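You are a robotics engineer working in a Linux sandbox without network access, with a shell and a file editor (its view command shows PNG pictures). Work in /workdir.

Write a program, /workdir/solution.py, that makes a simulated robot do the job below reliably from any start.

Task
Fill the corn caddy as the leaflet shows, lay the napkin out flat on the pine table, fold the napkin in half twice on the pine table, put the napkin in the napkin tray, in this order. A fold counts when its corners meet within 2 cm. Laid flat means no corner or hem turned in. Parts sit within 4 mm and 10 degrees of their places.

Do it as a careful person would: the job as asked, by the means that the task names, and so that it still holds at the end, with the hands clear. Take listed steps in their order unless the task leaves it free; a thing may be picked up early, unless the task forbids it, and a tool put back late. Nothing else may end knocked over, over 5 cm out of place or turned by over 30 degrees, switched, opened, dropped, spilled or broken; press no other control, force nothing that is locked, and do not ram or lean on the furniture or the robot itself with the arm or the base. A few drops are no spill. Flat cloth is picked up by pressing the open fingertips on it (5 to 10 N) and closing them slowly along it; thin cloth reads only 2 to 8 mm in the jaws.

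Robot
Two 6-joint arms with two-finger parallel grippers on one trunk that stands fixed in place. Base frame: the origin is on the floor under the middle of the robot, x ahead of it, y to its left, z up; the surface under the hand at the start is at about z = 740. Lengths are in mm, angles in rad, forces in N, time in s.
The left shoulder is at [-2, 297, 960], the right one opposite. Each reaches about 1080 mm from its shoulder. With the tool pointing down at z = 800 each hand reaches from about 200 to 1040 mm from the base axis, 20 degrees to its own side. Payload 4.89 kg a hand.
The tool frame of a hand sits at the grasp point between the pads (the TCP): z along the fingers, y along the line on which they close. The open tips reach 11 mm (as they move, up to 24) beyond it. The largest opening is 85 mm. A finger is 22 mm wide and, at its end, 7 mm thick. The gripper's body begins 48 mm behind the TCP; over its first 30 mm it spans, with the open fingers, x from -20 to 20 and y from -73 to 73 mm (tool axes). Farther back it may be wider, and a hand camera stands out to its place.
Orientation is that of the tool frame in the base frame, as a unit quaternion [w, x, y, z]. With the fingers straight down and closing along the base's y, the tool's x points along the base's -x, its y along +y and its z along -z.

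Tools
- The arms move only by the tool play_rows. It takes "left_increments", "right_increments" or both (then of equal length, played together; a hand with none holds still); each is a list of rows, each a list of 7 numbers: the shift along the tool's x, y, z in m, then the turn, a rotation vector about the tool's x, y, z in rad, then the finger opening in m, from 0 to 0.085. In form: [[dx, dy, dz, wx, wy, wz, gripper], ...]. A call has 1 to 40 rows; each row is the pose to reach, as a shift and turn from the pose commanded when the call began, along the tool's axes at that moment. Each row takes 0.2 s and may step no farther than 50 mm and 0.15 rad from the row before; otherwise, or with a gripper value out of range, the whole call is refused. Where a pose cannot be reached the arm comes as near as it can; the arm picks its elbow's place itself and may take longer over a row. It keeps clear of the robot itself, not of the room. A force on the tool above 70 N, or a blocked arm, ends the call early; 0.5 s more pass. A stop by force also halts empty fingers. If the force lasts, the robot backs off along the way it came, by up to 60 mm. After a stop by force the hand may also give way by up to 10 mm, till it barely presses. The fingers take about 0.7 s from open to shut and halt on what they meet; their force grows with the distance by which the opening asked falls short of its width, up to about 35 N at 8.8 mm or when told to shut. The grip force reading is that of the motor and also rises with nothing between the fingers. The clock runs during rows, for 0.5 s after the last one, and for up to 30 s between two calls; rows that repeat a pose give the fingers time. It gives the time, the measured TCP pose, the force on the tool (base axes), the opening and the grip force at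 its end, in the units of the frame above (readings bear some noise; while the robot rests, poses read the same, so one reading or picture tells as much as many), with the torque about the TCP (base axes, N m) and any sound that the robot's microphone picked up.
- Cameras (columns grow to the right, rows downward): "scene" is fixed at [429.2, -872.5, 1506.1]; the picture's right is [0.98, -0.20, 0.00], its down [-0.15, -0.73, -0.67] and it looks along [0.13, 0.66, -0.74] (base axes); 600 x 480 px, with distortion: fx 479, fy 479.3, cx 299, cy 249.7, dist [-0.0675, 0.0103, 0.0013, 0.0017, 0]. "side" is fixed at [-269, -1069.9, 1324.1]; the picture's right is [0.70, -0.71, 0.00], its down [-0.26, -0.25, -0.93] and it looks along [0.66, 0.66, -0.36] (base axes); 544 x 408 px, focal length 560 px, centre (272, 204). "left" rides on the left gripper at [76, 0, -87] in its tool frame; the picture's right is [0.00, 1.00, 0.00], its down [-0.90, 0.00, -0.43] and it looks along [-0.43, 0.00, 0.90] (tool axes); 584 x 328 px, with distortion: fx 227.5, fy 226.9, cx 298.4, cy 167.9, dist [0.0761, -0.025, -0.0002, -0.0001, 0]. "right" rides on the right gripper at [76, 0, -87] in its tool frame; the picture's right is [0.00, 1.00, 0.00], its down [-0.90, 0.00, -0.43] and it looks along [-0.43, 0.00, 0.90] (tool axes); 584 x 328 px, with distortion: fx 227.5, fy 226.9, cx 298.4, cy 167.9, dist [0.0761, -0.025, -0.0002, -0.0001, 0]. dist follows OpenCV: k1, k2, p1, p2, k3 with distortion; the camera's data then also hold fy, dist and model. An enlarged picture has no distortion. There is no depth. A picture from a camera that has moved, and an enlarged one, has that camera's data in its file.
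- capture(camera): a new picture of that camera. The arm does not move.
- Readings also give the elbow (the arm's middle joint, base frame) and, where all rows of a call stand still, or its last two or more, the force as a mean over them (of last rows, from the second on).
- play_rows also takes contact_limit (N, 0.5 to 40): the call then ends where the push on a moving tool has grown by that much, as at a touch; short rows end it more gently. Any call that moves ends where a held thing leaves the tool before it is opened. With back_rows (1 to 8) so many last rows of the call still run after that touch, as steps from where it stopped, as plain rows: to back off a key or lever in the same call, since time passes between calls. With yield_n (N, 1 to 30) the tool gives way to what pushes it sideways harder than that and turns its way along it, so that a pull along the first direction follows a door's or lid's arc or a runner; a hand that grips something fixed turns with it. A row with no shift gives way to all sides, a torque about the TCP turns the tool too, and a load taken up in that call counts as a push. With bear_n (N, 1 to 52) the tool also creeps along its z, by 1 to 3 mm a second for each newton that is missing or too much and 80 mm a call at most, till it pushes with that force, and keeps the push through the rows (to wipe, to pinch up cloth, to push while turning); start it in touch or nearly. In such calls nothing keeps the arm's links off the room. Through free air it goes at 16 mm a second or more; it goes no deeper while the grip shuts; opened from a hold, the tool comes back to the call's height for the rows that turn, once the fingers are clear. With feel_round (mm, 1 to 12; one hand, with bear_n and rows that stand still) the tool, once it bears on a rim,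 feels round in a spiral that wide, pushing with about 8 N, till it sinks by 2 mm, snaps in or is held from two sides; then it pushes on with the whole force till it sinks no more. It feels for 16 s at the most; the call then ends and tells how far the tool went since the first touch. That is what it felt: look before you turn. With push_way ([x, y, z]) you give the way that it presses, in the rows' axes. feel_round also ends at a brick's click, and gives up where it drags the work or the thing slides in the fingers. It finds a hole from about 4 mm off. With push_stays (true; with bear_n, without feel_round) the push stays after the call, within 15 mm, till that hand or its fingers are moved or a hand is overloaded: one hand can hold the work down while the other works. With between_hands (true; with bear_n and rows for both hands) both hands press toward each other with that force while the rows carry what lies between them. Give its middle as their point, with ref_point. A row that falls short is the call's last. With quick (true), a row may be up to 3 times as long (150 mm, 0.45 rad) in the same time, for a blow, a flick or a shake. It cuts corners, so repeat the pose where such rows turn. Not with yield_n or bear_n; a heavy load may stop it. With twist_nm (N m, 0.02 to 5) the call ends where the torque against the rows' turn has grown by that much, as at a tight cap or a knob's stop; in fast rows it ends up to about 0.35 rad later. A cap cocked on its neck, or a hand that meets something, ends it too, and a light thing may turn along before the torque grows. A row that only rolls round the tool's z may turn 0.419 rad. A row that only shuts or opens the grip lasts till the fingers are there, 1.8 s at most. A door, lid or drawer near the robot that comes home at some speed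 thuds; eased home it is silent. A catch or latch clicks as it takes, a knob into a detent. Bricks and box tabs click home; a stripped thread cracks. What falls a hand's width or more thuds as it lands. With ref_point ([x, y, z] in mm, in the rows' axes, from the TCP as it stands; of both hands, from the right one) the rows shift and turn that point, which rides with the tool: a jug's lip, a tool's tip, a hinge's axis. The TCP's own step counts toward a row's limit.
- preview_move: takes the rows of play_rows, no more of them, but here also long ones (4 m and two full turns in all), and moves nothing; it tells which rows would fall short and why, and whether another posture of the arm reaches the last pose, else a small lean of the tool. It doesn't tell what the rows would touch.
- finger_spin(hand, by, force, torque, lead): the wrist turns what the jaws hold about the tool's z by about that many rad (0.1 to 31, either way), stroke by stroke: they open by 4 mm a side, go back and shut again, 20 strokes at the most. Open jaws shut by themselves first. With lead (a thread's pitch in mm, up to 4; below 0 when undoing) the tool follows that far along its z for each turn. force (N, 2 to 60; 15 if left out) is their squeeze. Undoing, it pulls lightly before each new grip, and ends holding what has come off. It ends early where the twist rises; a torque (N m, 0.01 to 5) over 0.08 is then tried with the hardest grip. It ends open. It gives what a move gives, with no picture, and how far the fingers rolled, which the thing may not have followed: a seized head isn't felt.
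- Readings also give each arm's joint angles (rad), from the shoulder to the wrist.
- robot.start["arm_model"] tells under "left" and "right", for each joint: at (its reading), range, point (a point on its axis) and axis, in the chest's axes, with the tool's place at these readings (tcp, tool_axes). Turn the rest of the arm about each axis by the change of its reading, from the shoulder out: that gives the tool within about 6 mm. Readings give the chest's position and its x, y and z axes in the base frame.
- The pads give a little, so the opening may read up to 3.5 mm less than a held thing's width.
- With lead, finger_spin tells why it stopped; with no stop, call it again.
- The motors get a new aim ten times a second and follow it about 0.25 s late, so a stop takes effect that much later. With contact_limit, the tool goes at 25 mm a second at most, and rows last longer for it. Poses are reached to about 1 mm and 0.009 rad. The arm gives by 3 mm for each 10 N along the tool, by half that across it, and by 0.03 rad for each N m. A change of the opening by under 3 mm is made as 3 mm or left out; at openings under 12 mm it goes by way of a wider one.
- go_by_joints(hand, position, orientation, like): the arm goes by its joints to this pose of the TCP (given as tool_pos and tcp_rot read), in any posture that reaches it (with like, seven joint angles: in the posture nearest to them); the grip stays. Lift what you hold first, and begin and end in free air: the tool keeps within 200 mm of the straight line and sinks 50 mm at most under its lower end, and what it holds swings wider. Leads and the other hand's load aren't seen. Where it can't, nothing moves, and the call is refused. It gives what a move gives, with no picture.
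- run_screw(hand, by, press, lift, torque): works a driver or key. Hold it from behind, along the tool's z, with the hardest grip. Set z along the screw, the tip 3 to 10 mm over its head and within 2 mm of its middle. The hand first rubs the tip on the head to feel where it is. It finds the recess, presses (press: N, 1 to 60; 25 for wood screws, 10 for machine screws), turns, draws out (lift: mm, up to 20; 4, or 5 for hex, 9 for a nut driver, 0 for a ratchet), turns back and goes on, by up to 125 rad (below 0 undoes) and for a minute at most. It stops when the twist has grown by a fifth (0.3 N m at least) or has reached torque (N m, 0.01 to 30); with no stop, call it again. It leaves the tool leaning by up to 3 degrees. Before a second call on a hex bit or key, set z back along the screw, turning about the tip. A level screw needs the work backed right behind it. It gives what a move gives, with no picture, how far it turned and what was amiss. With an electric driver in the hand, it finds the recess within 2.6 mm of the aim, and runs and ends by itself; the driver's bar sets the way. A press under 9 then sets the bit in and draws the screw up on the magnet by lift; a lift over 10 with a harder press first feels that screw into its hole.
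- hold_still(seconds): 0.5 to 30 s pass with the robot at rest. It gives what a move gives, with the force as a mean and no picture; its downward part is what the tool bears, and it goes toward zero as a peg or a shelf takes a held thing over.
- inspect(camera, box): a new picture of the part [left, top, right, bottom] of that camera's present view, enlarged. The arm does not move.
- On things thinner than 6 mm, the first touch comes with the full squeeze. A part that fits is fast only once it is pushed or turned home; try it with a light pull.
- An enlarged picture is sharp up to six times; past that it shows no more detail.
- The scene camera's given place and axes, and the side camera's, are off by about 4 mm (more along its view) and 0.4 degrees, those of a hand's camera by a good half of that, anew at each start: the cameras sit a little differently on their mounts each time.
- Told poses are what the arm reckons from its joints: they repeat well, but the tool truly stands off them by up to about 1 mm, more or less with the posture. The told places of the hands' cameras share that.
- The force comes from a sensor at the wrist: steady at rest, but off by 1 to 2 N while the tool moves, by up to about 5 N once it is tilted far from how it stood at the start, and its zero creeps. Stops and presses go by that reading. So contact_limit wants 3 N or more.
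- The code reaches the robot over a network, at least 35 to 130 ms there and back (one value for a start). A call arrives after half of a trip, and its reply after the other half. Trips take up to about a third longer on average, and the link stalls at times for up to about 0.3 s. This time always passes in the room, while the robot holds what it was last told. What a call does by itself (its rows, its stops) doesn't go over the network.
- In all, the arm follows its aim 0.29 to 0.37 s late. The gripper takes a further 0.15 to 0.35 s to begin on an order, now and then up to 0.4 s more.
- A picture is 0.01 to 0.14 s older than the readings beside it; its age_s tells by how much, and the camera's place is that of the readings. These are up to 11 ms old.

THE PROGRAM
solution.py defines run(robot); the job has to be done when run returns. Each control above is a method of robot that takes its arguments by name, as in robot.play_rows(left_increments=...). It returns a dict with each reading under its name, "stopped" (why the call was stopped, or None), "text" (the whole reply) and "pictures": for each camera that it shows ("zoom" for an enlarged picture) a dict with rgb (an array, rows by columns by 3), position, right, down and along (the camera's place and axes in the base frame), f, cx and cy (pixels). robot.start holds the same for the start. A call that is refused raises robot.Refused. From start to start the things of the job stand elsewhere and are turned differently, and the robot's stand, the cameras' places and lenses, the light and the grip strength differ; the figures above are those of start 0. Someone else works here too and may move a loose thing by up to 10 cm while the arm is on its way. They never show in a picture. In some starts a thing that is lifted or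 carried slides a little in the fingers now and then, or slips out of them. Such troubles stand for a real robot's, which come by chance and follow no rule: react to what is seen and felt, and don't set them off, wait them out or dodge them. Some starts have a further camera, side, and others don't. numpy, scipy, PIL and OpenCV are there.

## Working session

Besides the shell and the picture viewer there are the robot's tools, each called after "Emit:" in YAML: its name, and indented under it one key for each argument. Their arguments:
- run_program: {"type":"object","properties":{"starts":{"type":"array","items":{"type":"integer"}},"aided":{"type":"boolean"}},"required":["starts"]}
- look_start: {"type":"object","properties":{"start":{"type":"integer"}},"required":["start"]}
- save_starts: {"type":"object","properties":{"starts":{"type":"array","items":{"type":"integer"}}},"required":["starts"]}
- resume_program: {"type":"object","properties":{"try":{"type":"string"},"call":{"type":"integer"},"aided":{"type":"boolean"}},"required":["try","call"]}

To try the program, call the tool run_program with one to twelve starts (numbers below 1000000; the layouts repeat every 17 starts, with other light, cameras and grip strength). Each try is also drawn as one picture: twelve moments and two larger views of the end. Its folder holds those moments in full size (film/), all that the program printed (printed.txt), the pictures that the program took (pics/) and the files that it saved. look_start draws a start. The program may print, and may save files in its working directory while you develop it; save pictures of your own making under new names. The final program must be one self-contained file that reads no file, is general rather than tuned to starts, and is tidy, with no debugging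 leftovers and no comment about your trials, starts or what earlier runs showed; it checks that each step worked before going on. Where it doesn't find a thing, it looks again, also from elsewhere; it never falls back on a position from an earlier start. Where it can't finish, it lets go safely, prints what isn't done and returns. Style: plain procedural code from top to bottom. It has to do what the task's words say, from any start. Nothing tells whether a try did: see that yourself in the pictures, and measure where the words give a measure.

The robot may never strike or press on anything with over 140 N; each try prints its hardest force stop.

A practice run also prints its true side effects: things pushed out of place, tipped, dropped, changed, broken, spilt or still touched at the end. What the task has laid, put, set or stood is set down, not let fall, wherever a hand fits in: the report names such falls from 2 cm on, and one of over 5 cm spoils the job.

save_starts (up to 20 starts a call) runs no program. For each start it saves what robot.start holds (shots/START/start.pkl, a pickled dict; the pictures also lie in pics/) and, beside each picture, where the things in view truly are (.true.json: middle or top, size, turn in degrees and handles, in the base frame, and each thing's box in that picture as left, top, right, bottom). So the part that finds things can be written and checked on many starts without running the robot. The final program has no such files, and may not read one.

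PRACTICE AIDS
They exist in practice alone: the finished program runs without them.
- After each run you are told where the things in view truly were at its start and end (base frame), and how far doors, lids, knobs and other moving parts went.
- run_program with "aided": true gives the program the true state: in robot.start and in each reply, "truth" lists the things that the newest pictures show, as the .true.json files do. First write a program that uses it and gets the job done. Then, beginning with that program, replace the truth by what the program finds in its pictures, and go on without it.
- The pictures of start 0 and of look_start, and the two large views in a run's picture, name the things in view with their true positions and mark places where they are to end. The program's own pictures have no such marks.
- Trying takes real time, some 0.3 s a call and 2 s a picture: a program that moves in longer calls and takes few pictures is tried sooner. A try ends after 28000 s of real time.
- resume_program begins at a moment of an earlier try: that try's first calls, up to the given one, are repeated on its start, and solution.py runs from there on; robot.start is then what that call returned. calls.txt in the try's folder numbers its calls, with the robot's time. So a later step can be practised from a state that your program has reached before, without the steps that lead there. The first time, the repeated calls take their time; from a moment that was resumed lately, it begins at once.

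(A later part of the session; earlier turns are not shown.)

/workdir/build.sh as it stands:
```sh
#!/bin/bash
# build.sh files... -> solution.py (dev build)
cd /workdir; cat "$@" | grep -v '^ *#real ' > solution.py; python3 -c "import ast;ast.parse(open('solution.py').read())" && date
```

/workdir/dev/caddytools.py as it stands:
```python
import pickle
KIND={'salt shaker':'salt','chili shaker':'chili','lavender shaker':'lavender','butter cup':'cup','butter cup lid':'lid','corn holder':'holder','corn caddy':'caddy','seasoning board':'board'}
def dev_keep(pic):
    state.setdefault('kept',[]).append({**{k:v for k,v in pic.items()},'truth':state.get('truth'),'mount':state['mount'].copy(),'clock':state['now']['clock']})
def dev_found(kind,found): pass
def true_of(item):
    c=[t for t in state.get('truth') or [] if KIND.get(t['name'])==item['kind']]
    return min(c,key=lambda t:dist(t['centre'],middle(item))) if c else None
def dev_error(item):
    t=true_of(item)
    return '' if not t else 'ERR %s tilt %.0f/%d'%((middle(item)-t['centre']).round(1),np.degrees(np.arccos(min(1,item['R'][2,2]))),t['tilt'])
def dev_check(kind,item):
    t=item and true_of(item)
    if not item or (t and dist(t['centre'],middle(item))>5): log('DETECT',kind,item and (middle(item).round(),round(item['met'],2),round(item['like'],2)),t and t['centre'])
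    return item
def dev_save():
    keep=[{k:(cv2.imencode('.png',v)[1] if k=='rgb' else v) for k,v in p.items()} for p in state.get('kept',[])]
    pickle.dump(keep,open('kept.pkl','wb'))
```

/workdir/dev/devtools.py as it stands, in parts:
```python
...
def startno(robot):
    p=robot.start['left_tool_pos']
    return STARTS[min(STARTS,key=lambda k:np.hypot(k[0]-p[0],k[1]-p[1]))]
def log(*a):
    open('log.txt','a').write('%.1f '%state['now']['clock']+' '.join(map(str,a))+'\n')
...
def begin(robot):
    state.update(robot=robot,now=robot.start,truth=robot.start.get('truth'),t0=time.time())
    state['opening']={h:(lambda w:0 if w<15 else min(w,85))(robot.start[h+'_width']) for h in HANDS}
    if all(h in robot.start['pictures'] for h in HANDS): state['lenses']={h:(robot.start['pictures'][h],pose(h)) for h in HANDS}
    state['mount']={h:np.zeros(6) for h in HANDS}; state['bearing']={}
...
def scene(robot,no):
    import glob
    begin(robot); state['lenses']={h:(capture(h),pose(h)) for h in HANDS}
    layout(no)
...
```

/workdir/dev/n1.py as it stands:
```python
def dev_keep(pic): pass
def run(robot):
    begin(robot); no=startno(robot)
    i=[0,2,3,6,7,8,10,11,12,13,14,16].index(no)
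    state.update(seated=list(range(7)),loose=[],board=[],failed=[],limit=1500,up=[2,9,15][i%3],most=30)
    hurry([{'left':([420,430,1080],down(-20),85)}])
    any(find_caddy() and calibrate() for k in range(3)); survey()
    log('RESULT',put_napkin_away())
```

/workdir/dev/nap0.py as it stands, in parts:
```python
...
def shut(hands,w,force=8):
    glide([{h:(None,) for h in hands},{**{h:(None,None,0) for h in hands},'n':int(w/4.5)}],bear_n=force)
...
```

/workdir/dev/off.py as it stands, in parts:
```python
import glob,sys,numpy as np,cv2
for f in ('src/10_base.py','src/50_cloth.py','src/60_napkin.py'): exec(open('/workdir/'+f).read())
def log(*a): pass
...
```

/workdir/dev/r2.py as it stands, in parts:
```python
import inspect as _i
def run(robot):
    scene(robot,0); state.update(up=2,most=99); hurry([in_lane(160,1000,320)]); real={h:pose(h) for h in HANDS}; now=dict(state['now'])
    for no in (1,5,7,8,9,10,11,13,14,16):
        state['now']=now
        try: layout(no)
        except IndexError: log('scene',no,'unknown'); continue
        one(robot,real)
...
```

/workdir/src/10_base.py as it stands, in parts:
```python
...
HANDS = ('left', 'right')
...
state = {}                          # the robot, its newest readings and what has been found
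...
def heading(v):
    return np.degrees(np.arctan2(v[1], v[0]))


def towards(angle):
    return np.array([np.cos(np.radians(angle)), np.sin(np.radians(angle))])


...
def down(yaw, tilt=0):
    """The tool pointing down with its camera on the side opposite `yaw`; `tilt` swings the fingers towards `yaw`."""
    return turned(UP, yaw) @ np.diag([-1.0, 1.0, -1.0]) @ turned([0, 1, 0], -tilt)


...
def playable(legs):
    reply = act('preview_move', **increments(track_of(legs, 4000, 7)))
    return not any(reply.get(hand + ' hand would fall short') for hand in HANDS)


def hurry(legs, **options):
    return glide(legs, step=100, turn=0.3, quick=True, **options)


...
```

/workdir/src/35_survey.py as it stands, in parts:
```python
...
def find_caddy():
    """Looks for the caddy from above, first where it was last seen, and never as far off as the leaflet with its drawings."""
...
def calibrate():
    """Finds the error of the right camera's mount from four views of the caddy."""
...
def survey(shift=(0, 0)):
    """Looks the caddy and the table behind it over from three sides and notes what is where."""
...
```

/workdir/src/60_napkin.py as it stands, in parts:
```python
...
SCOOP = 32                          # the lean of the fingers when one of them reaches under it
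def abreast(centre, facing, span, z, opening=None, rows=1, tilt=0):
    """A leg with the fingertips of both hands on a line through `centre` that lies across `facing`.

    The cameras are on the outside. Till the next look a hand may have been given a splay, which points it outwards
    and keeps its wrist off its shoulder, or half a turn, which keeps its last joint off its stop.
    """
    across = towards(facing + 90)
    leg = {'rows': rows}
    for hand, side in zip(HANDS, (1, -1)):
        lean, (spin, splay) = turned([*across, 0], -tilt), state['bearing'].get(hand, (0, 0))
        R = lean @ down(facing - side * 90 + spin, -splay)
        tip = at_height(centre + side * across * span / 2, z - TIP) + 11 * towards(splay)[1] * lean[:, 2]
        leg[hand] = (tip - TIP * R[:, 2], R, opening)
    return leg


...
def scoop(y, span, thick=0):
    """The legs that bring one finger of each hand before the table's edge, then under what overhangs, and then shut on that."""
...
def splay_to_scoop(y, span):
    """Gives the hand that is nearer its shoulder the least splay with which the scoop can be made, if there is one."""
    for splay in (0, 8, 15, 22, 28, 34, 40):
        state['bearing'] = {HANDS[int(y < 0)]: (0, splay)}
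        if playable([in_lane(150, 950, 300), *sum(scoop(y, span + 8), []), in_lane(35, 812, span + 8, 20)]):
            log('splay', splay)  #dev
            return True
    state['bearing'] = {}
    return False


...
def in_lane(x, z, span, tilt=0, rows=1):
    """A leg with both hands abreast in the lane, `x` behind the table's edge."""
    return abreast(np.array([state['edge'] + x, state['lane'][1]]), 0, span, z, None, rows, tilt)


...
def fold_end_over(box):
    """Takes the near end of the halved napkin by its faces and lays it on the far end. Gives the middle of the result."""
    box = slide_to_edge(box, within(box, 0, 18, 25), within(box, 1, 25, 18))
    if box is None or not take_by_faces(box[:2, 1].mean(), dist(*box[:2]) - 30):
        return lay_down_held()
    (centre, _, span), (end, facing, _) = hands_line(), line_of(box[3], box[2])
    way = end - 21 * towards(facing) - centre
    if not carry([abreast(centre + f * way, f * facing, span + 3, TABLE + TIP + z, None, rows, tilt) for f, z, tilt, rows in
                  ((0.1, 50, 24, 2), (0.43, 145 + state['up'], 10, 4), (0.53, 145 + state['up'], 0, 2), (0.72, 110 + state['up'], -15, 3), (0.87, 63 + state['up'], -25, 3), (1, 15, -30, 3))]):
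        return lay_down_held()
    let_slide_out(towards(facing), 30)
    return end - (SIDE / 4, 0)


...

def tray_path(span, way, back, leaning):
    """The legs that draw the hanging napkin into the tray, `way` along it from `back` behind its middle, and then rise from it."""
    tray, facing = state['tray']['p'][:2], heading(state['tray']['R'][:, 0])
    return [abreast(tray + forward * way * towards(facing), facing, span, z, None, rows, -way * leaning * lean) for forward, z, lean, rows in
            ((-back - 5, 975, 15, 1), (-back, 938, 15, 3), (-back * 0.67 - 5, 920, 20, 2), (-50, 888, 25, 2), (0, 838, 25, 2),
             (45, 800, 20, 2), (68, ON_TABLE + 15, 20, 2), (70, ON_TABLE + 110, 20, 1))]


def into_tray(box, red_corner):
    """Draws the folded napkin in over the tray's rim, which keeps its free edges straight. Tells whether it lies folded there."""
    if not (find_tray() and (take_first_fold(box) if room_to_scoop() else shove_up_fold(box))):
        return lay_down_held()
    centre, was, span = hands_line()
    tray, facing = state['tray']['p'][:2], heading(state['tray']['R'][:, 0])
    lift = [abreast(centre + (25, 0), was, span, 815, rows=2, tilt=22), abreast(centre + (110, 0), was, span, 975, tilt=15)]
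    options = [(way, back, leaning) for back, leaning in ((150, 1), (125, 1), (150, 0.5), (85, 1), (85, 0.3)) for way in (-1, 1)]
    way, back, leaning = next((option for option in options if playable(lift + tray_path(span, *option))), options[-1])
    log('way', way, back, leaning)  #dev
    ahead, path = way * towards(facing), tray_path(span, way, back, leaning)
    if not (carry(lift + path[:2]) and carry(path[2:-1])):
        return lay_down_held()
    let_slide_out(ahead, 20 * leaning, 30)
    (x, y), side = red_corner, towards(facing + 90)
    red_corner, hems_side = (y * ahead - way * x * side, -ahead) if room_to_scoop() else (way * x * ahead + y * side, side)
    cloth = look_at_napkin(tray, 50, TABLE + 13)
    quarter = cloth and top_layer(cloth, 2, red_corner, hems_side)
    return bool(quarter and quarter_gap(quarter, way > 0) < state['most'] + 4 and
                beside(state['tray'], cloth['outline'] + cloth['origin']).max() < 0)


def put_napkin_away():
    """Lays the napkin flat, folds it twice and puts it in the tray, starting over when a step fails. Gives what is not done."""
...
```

Emit:
run_program:
  starts: [0]
  aided: true

```text
start 0: the program ran to its end; ended at 56 s after 481 calls; force stops 0; side effects: none; picture: runs/050_start0/film.png
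truly, at the start (base frame, mm): corn caddy middle [457.0, -394.0, 756.0], turned -80.0 degrees; salt shaker middle [637.0, -401.0, 784.0], turned -165.0 degrees; chili shaker middle [744.0, -370.0, 772.0], turned 136.0 degrees; lavender shaker middle [703.0, -433.0, 784.0], turned -21.0 degrees; butter cup middle [595.0, -543.0, 760.0], turned -45.0 degrees; butter cup lid middle [684.0, -265.0, 764.0], turned 136.0 degrees; corn holder middle [783.0, -440.0, 749.0], turned 35.0 degrees; corn holder middle [624.0, -292.0, 761.0], turned 129.0 degrees; napkin middle [598.0, -34.0, 761.0], its own corners [[598.0, -128.0, 741.0], [509.0, -51.0, 741.0], [674.0, 66.0, 742.0], [656.0, -24.0, 777.0]], 22% lying open; pine table top [748.0, -240.0, 740.0], turned 90.0 degrees; napkin tray top [516.0, 309.0, 746.0], turned -96.0 degrees; seasoning board middle [643.0, -370.0, 758.0], turned -90.0 degrees; napkin tray middle [516.0, 309.0, 755.0], turned -96.0 degrees
truly, at the end (base frame, mm): corn caddy middle [457.0, -394.0, 756.0], turned -80.0 degrees; salt shaker middle [637.0, -401.0, 784.0], turned -165.0 degrees; chili shaker middle [744.0, -370.0, 772.0], turned 136.0 degrees; lavender shaker middle [703.0, -433.0, 784.0], turned -21.0 degrees; butter cup middle [595.0, -543.0, 760.0], turned -45.0 degrees; butter cup lid middle [684.0, -265.0, 764.0], turned 136.0 degrees; corn holder middle [783.0, -440.0, 749.0], turned 35.0 degrees; corn holder middle [624.0, -292.0, 761.0], turned 129.0 degrees; napkin middle [598.0, -34.0, 761.0], its own corners [[598.0, -128.0, 741.0], [509.0, -51.0, 741.0], [674.0, 66.0, 742.0], [656.0, -24.0, 777.0]], 22% lying open; pine table top [748.0, -240.0, 740.0], turned 90.0 degrees; napkin tray top [516.0, 309.0, 746.0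], turned -96.0 degrees; napkin tray middle [516.0, 309.0, 755.0], turned -96.0 degrees; seasoning board middle [643.0, -370.0, 758.0], turned -90.0 degrees
```

```bash
cd /workdir; grep -E "scene|SHORT|splay|way|pre" runs/050_start0/log.txt | cut -c5-170
```

```text
scene 0 353.0 [583. -40.] [516. 309.] -6
scene 1 403.0 [633.  -0.] [548. 330.] -8
splay 0
way -1 150 1
scene 5 403.0 [633.   2.] [577. 358.] 14
splay 0
   pre right [738. 329. 974.] (row 6: joint 3 at its end (1 is at the shoulder); short by 66.0 mm and 0.052 rad
   pre right [527. 276. 902.] (row 12: joint 3 at its end (1 is at the shoulder); short by 12.0 mm and 0.017 rad
   pre right [713. 323. 974.] (row 6: joint 3 at its end (1 is at the shoulder); short by 46.0 mm and 0.035 rad
   pre right [535. 278. 902.] (row 12: joint 3 at its end (1 is at the shoulder); short by 21.0 mm and 0.035 rad
   pre right [741. 330. 975.] (row 6: joint 3 at its end (1 is at the shoulder); short by 92.0 mm and 0.07 rad
   pre right [574. 288. 862.] (row 14: joint 3 at its end (1 is at the shoulder); short by 8.0 mm and 0.0 rad
   pre right [675. 313. 974.] (row 6: joint 3 at its end (1 is at the shoulder); short by 13.0 mm and 0.0 rad
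   pre right [541. 280. 919.] (row 11: joint 3 at its end (1 is at the shoulder); short by 16.0 mm and 0.052 rad
   pre right [679. 314. 975.] (row 6: joint 3 at its end (1 is at the shoulder); short by 52.0 mm and 0.035 rad
   pre right [618. 299. 819.] (row 16: joint 3 at its end (1 is at the shoulder); short by 27.0 mm and 0.017 rad
way 1 85 0.3
SHORT into_tray right [618. 299. 819.] (row 9: joint 3 at its end (1 is at the shoulder); short by 27.0 mm and 0.017 rad
scene 7 403.0 [633. -53.] [552. 272.] -5
splay 0
way -1 150 1
scene 8 353.0 [ 583. -110.] [535. 238.] 23
   pre right [ 368. -242.  740.] (row 11: the arm would meet the robot's body; short by 4.0 mm and 0.052 rad
splay 8
SHORT let_slide_out left [761.  18. 785.] (row 9: joint 3 at its end (1 is at the shoulder); short by 5.0 mm and 0.0 rad
way -1 150 1
scene 9 303.0 [533. -48.] [477. 319.] 23
   pre right [ 306. -180.  778.] (row 26: the arm would meet the robot's body; short by 6.0 mm and 0.0 rad
splay 8
   pre left [391. 355. 791.] (row 18: the arm would meet the robot's body; short by 9.0 mm and 0.0 rad
   pre right [552. 278. 799.] (row 17: joint 3 at its end (1 is at the shoulder); short by 30.0 mm and 0.035 rad
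   pre left [391. 355. 791.] (row 18: the arm would meet the robot's body; short by 9.0 mm and 0.0 rad
   pre right [552. 278. 799.] (row 17: joint 3 at its end (1 is at the shoulder); short by 30.0 mm and 0.035 rad
   pre right [643. 317. 975.] (row 6: joint 3 at its end (1 is at the shoulder); short by 20.0 mm and 0.017 rad
way 1 150 0.5
scene 10 253.0 [ 483. -108.] [435. 234.] 19
   pre right [ 263. -240.  810.] (row 5: the arm would meet the robot's body; short by 33.0 mm and 0.035 rad
   pre right [ 263. -237.  787.] (row 6: the arm would meet the robot's body; short by 24.0 mm and 0.0 rad
   pre right [ 260. -234.  755.] (row 8: the arm would meet the robot's body; short by 12.0 mm and 0.052 rad
   pre right [ 250. -231.  777.] (row 28: the arm would meet the robot's body; short by 4.0 mm and 0.0 rad
   pre right [ 250. -229.  777.] (row 28: the arm would meet the robot's body; short by 3.0 mm and 0.0 rad
   pre right [ 250. -227.  776.] (row 28: the arm would meet the robot's body; short by 3.0 mm and 0.0 rad
   pre left [263.  24. 810.] (row 5: the arm would meet the other arm; short by 25.0 mm and 0.017 rad
   pre right [ 263. -225.  787.] (row 6: the arm would meet the other arm; short by 9.0 mm and 0.0 rad
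SHORT take_by_faces right [ 251. -154.  774.] (row 16: the arm would meet the robot's body; short by 3.0 mm and 0.0 rad
SHORT take_by_faces right [ 251. -143.  774.] (row 16: the arm would meet the robot's body; short by 3.0 mm and 0.0 rad
   pre left [251.  -9. 774.] (row 2: the arm would meet the robot's body; short by 4.0 mm and 0.0 rad
   pre right [ 251. -143.  774.] (row 2: the arm would meet the robot's body; short by 4.0 mm and 0.0 rad
   pre left [251.  -9. 774.] (row 2: the arm would meet the robot's body; short by 4.0 mm and 0.0 rad
   pre right [ 251. -143.  774.] (row 2: the arm would meet the robot's body; short by 4.0 mm and 0.0 rad
   pre left [251.  -9. 774.] (row 2: the arm would meet the robot's body; short by 4.0 mm and 0.0 rad
   pre right [ 251. -143.  774.] (row 2: the arm would meet the robot's body; short by 4.0 mm and 0.0 rad
   pre left [251.  -9. 774.] (row 2: the arm would meet the robot's body; short by 4.0 mm and 0.0 rad
   pre right [ 251. -143.  774.] (row 2: the arm would meet the robot's body; short by 4.0 mm and 0.0 rad
   pre left [251.  -9. 774.] (row 2: the arm would meet the robot's body; short by 4.0 mm and 0.0 rad
   pre right [ 251. -143.  774.] (row 2: the arm would meet the robot's body; short by 4.0 mm and 0.0 rad
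   pre left [251.  -9. 774.] (row 2: the arm would meet the robot's body; short by 4.0 mm and 0.0 rad
   pre right [ 251. -143.  774.] (row 2: the arm would meet the robot's body; short by 4.0 mm and 0.0 rad
   pre left [251.  -9. 774.] (row 2: the arm would meet the robot's body; short by 4.0 mm and 0.0 rad
   pre right [ 251. -143.  774.] (row 2: the arm would meet the robot's body; short by 4.0 mm and 0.0 rad
   pre left [251.  -9. 774.] (row 2: the arm would meet the robot's body; short by 4.0 mm and 0.0 rad
   pre right [ 251. -143.  774.] (row 2: the arm would meet the robot's body; short by 4.0 mm and 0.0 rad
   pre left [251.  -9. 774.] (row 2: the arm would meet the robot's body; short by 4.0 mm and 0.0 rad
   pre right [ 251. -143.  774.] (row 2: the arm would meet the robot's body; short by 4.0 mm and 0.0 rad
   pre left [251.  -9. 774.] (row 2: the arm would meet the robot's body; short by 4.0 mm and 0.0 rad
   pre right [ 251. -143.  774.] (row 2: the arm would meet the robot's body; short by 4.0 mm and 0.0 rad
way 1 85 0.3
scene 11 203.0 [433.  -6.] [349. 335.] 7
SHORT spread left [199. 153. 777.] (row 17: the arm would meet the robot's body; short by 21.0 mm and 0.035 rad
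SHORT spread right [ 199. -164.  777.] (row 17: the arm would meet the robot's body; short by 21.0 mm and 0.035 rad
   pre left [380. 411. 886.] (row 13: the arm would meet the robot's body; short by 14.0 mm and 0.017 rad
   pre right [305. 257. 799.] (row 17: the arm would meet the other arm; short by 4.0 mm and 0.0 rad
   pre left [193. 388. 974.] (row 6: the arm would meet the robot's body; short by 65.0 mm and 0.087 rad
   pre right [210. 245. 974.] (row 6: the arm would meet the other arm; short by 13.0 mm and 0.017 rad
   pre left [380. 411. 886.] (row 13: the arm would meet the robot's body; short by 13.0 mm and 0.017 rad
   pre right [305. 257. 799.] (row 17: the arm would meet the other arm; short by 4.0 mm and 0.0 rad
   pre left [217. 391. 974.] (row 6: the arm would meet the robot's body; short by 27.0 mm and 0.035 rad
   pre right [235. 248. 974.] (row 6: the arm would meet the other arm; short by 4.0 mm and 0.0 rad
   pre left [335. 406. 837.] (row 15: the arm would meet the robot's body; short by 27.0 mm and 0.0 rad
   pre left [189. 388. 975.] (row 6: the arm would meet the robot's body; short by 75.0 mm and 0.087 rad
   pre right [207. 245. 975.] (row 6: the arm would meet the other arm; short by 15.0 mm and 0.017 rad
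   pre left [380. 411. 886.] (row 13: the arm would meet the robot's body; short by 12.0 mm and 0.035 rad
   pre right [294. 256. 791.] (row 18: the arm would meet the other arm; short by 9.0 mm and 0.0 rad
way 1 85 1
scene 13 253.0 [483. -78.] [436. 259.] 0
   pre right [ 263. -210.  810.] (row 5: the arm would meet the robot's body; short by 9.0 mm and 0.017 rad
   pre right [ 260. -207.  754.] (row 8: the arm would meet the robot's body; short by 15.0 mm and 0.052 rad
   pre right [ 250. -204.  776.] (row 28: the arm would meet the robot's body; short by 4.0 mm and 0.0 rad
   pre right [ 250. -201.  777.] (row 28: the arm would meet the robot's body; short by 4.0 mm and 0.0 rad
splay 28
SHORT take_by_faces right [ 251. -123.  774.] (row 16: the arm would meet the robot's body; short by 3.0 mm and 0.0 rad
SHORT take_by_faces right [ 251. -112.  774.] (row 16: the arm would meet the robot's body; short by 3.0 mm and 0.0 rad
   pre left [251.  22. 774.] (row 2: the arm would meet the robot's body; short by 4.0 mm and 0.0 rad
   pre right [ 251. -112.  774.] (row 2: the arm would meet the robot's body; short by 4.0 mm and 0.0 rad
   pre left [251.  22. 774.] (row 2: the arm would meet the robot's body; short by 4.0 mm and 0.0 rad
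   pre right [ 251. -112.  774.] (row 2: the arm would meet the robot's body; short by 4.0 mm and 0.0 rad
   pre left [251.  22. 774.] (row 2: the arm would meet the robot's body; short by 4.0 mm and 0.0 rad
   pre right [ 251. -112.  774.] (row 2: the arm would meet the robot's body; short by 4.0 mm and 0.0 rad
   pre left [251.  22. 774.] (row 2: the arm would meet the robot's body; short by 4.0 mm and 0.0 rad
   pre right [ 251. -112.  774.] (row 2: the arm would meet the robot's body; short by 4.0 mm and 0.0 rad
   pre left [251.  22. 774.] (row 2: the arm would meet the robot's body; short by 4.0 mm and 0.0 rad
   pre right [ 251. -112.  774.] (row 2: the arm would meet the robot's body; short by 4.0 mm and 0.0 rad
   pre left [251.  22. 774.] (row 2: the arm would meet the robot's body; short by 4.0 mm and 0.0 rad
   pre right [ 251. -112.  774.] (row 2: the arm would meet the robot's body; short by 4.0 mm and 0.0 rad
   pre left [251.  22. 774.] (row 2: the arm would meet the robot's body; short by 4.0 mm and 0.0 rad
   pre right [ 251. -112.  774.] (row 2: the arm would meet the robot's body; short by 4.0 mm and 0.0 rad
   pre left [251.  22. 774.] (row 2: the arm would meet the robot's body; short by 4.0 mm and 0.0 rad
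   pre right [ 251. -112.  774.] (row 2: the arm would meet the robot's body; short by 4.0 mm and 0.0 rad
   pre left [251.  22. 774.] (row 2: the arm would meet the robot's body; short by 4.0 mm and 0.0 rad
   pre right [ 251. -112.  774.] (row 2: the arm would meet the robot's body; short by 4.0 mm and 0.0 rad
   pre left [251.  22. 774.] (row 2: the arm would meet the robot's body; short by 4.0 mm and 0.0 rad
   pre right [ 251. -112.  774.] (row 2: the arm would meet the robot's body; short by 4.0 mm and 0.0 rad
way 1 85 0.3
scene 14 253.0 [483.  18.] [388. 362.] 2
   pre right [ 251. -114.  774.] (row 28: the arm would meet the robot's body; short by 3.0 mm and 0.0 rad
   pre left [250. 147. 776.] (row 28: the arm would meet the robot's body; short by 4.0 mm and 0.0 rad
   pre right [ 251. -114.  774.] (row 28: the arm would meet the robot's body; short by 3.0 mm and 0.0 rad
   pre left [250. 144. 776.] (row 28: the arm would meet the robot's body; short by 4.0 mm and 0.0 rad
   pre right [ 251. -114.  774.] (row 28: the arm would meet the robot's body; short by 3.0 mm and 0.0 rad
   pre left [250. 141. 777.] (row 28: the arm would meet the robot's body; short by 4.0 mm and 0.0 rad
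   pre right [ 251. -114.  774.] (row 28: the arm would meet the robot's body; short by 3.0 mm and 0.0 rad
   pre right [ 251. -114.  774.] (row 28: the arm would meet the robot's body; short by 3.0 mm and 0.0 rad
   pre right [ 251. -114.  774.] (row 28: the arm would meet the robot's body; short by 3.0 mm and 0.0 rad
   pre left [263. 135. 812.] (row 5: the arm would meet the other arm; short by 29.0 mm and 0.035 rad
SHORT take_by_faces right [251. -27. 774.] (row 16: the arm would meet the robot's body; short by 3.0 mm and 0.0 rad
SHORT take_by_faces right [251. -16. 774.] (row 16: the arm would meet the robot's body; short by 3.0 mm and 0.0 rad
   pre left [251. 118. 774.] (row 2: the arm would meet the robot's body; short by 4.0 mm and 0.0 rad
   pre right [251. -16. 774.] (row 2: the arm would meet the robot's body; short by 4.0 mm and 0.0 rad
   pre left [251. 118. 774.] (row 2: the arm would meet the robot's body; short by 4.0 mm and 0.0 rad
   pre right [251. -16. 774.] (row 2: the arm would meet the robot's body; short by 4.0 mm and 0.0 rad
   pre left [251. 118. 774.] (row 2: the arm would meet the robot's body; short by 4.0 mm and 0.0 rad
   pre right [251. -16. 774.] (row 2: the arm would meet the robot's body; short by 4.0 mm and 0.0 rad
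   pre left [251. 118. 774.] (row 2: the arm would meet the robot's body; short by 4.0 mm and 0.0 rad
   pre right [251. -16. 774.] (row 2: the arm would meet the robot's body; short by 4.0 mm and 0.0 rad
   pre left [251. 118. 774.] (row 2: the arm would meet the robot's body; short by 4.0 mm and 0.0 rad
   pre right [251. -16. 774.] (row 2: the arm would meet the robot's body; short by 4.0 mm and 0.0 rad
   pre left [251. 118. 774.] (row 2: the arm would meet the robot's body; short by 4.0 mm and 0.0 rad
   pre right [251. -16. 774.] (row 2: the arm would meet the robot's body; short by 4.0 mm and 0.0 rad
   pre left [251. 118. 774.] (row 2: the arm would meet the robot's body; short by 4.0 mm and 0.0 rad
   pre right [251. -16. 774.] (row 2: the arm would meet the robot's body; short by 4.0 mm and 0.0 rad
   pre left [251. 118. 774.] (row 2: the arm would meet the robot's body; short by 4.0 mm and 0.0 rad
   pre right [251. -16. 774.] (row 2: the arm would meet the robot's body; short by 4.0 mm and 0.0 rad
   pre left [251. 118. 774.] (row 2: the arm would meet the robot's body; short by 4.0 mm and 0.0 rad
   pre right [251. -16. 774.] (row 2: the arm would meet the robot's body; short by 4.0 mm and 0.0 rad
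   pre left [251. 118. 774.] (row 2: the arm would meet the robot's body; short by 4.0 mm and 0.0 rad
   pre right [251. -16. 774.] (row 2: the arm would meet the robot's body; short by 4.0 mm and 0.0 rad
way 1 85 0.3
scene 16 303.0 [533. -92.] [442. 249.] 5
   pre right [ 312. -224.  769.] (row 7: the arm would meet the robot's body; short by 12.0 mm and 0.052 rad
   pre right [ 328. -220.  780.] (row 19: the arm would meet the robot's body; short by 3.0 mm and 0.0 rad
splay 15
   pre left [383. 311. 799.] (row 17: the arm would meet the robot's body; short by 20.0 mm and 0.035 rad
way 1 150 1
```

```bash
cd /workdir && python3 - <<'E'
p='src/60_napkin.py'; s=open(p).read()
def rep(a,b):
    global s
    assert s.count(a)==1,(a,s.count(a)); s=s.replace(a,b)
rep("11 * towards(splay)[1] * lean[:, 2]","11 * abs(towards(splay)[1]) * lean[:, 2]")
rep("""        if playable([in_lane(150, 950, 300), *sum(scoop(y, span + 8), []), in_lane(35, 812, span + 8, 20)]):
""","""        before, under, _ = scoop(y, span + 8)
        if playable([in_lane(150, 950, 300), *before, *under, in_lane(20, 795, span + 8, SCOOP), in_lane(6, 800, span + 8, SCOOP - 3)]):
""")
rep('''def tray_path(span, way, back, leaning):
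    """The legs that draw the hanging napkin into the tray, `way` along it from `back` behind its middle, and then rise from it."""
    tray, facing = state['tray']['p'][:2], heading(state['tray']['R'][:, 0])
''','''def tray_path(span, way, back, leaning, splay):
    """The legs that draw the hanging napkin into the tray, `way` along it from `back` behind its middle, and then rise from it."""
    tray, facing = state['tray']['p'][:2], heading(state['tray']['R'][:, 0])
    state['bearing'] = {hand: (0, splay) for hand in HANDS}
''')
rep("""    options = [(way, back, leaning) for back, leaning in ((150, 1), (125, 1), (150, 0.5), (85, 1), (85, 0.3)) for way in (-1, 1)]
    way, back, leaning = next((option for option in options if playable(lift + tray_path(span, *option))), options[-1])
    log('way', way, back, leaning)  #dev
    ahead, path = way * towards(facing), tray_path(span, way, back, leaning)
""","""    options = [(way, *rest) for rest in ((150, 1, 0), (150, 1, -15), (125, 1, -20), (85, 1, -15), (125, 0.5, -20), (85, 0.4, -25)) for way in (-1, 1)]
    way, back, leaning, splay = next((option for option in options if playable(lift + tray_path(span, *option))), options[-1])
    log('way', way, back, leaning, splay)  #dev
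    ahead, path = way * towards(facing), tray_path(span, way, back, leaning, splay)
""")
rep("""                  ((0.1, 50, 24, 2), (0.43, 145 + state['up'], 10, 4), (0.53, 145 + state['up'], 0, 2), (0.72, 110 + state['up'], -15, 3), (0.87, 63 + state['up'], -25, 3), (1, 15, -30, 3))]):""",
"""                  ((0.1, 50, 24, 2), (0.43, 147, 10, 4), (0.53, 147, 0, 2), (0.72, 112, -15, 3), (0.87, 65, -25, 3), (1, 15, -30, 3))]):""")
open(p,'w').write(s)
s=open('dev/r2.py').read()
s=s.replace('def run(robot):','def run_preview(robot):').replace("for no in (1,5,7,8,9,10,11,13,14,16):","for no in (5,9,10,11,13,14,16,4,1,15):")
s+='''
def dev_keep(pic): pass
def run(robot):
    begin(robot); no=startno(robot)
    if no==1: return run_preview(robot)
    state.update(seated=list(range(7)),loose=[],board=[],failed=[],limit=1900,most=22)
    hurry([{'left':([420,430,1080],down(-20),85)}])
    any(find_caddy() and calibrate() for k in range(3)); survey()
    log('RESULT',put_napkin_away())
'''
s=s.replace("scene(robot,0)","scene(robot,1)")
open('dev/n2.py','w').write(s)
E
python3 - <<'E'
import sys; sys.path.insert(0,'/workdir/dev')
exec(open('/workdir/dev/elbow.py').read())
E
cat dev/elbow.py; ./build.sh src/*.py dev/devtools.py dev/caddytools.py dev/n2.py; python3 dev/names.py
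```

```text
import pickle,numpy as np,cv2
exec(open('/workdir/solution.py').read())
Rot=Rotation
st=pickle.load(open('/workdir/shots/10/start.pkl','rb')); S={'model':st['arm_model'],'chest':np.array([0,0,960.])}
exec(open('/workdir/dev/kin.py').read())
def joints(hand,p,R):
    s=1 if hand=='left' else -1
    q=np.array(st[hand+'_joint angles'])
    o=follow(hand,q,[((520,s*100,950),down(-s*90)),(p,R)])
    return o[-1][0],o[-1][1]
state['splay']={}
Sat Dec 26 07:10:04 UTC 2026
twice dev_keep
undefined glob 2096
undefined V 2165
unused ['optimize', 'on_plane', 'fill_caddy', 'shot', 'scene_shot', 'corner_shots', 'resumed', 'tray_view', 'counter', 'rel', 'dev_save']
```

```bash
cd /workdir && python3 - <<'E'
p='src/60_napkin.py'; s=open(p).read()
def rep(a,b):
    global s
    assert s.count(a)==1,(a,s.count(a)); s=s.replace(a,b)
rep("""        before, under, _ = scoop(y, span + 8)
        if playable([in_lane(150, 950, 300), *before, *under, in_lane(20, 795, span + 8, SCOOP), in_lane(6, 800, span + 8, SCOOP - 3)]):
""","""        before, under, shut = scoop(y, span + 8)
        lifted = {h: (shut[-1][h][0] + (-2, 0, 55), shut[-1][h][1]) for h in HANDS}
        if playable([in_lane(150, 950, 300), *before, *under, shut[0], lifted]):
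""")
open(p,'w').write(s)
E
./build.sh src/*.py dev/devtools.py dev/caddytools.py dev/n2.py
```

```text
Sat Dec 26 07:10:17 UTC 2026
```

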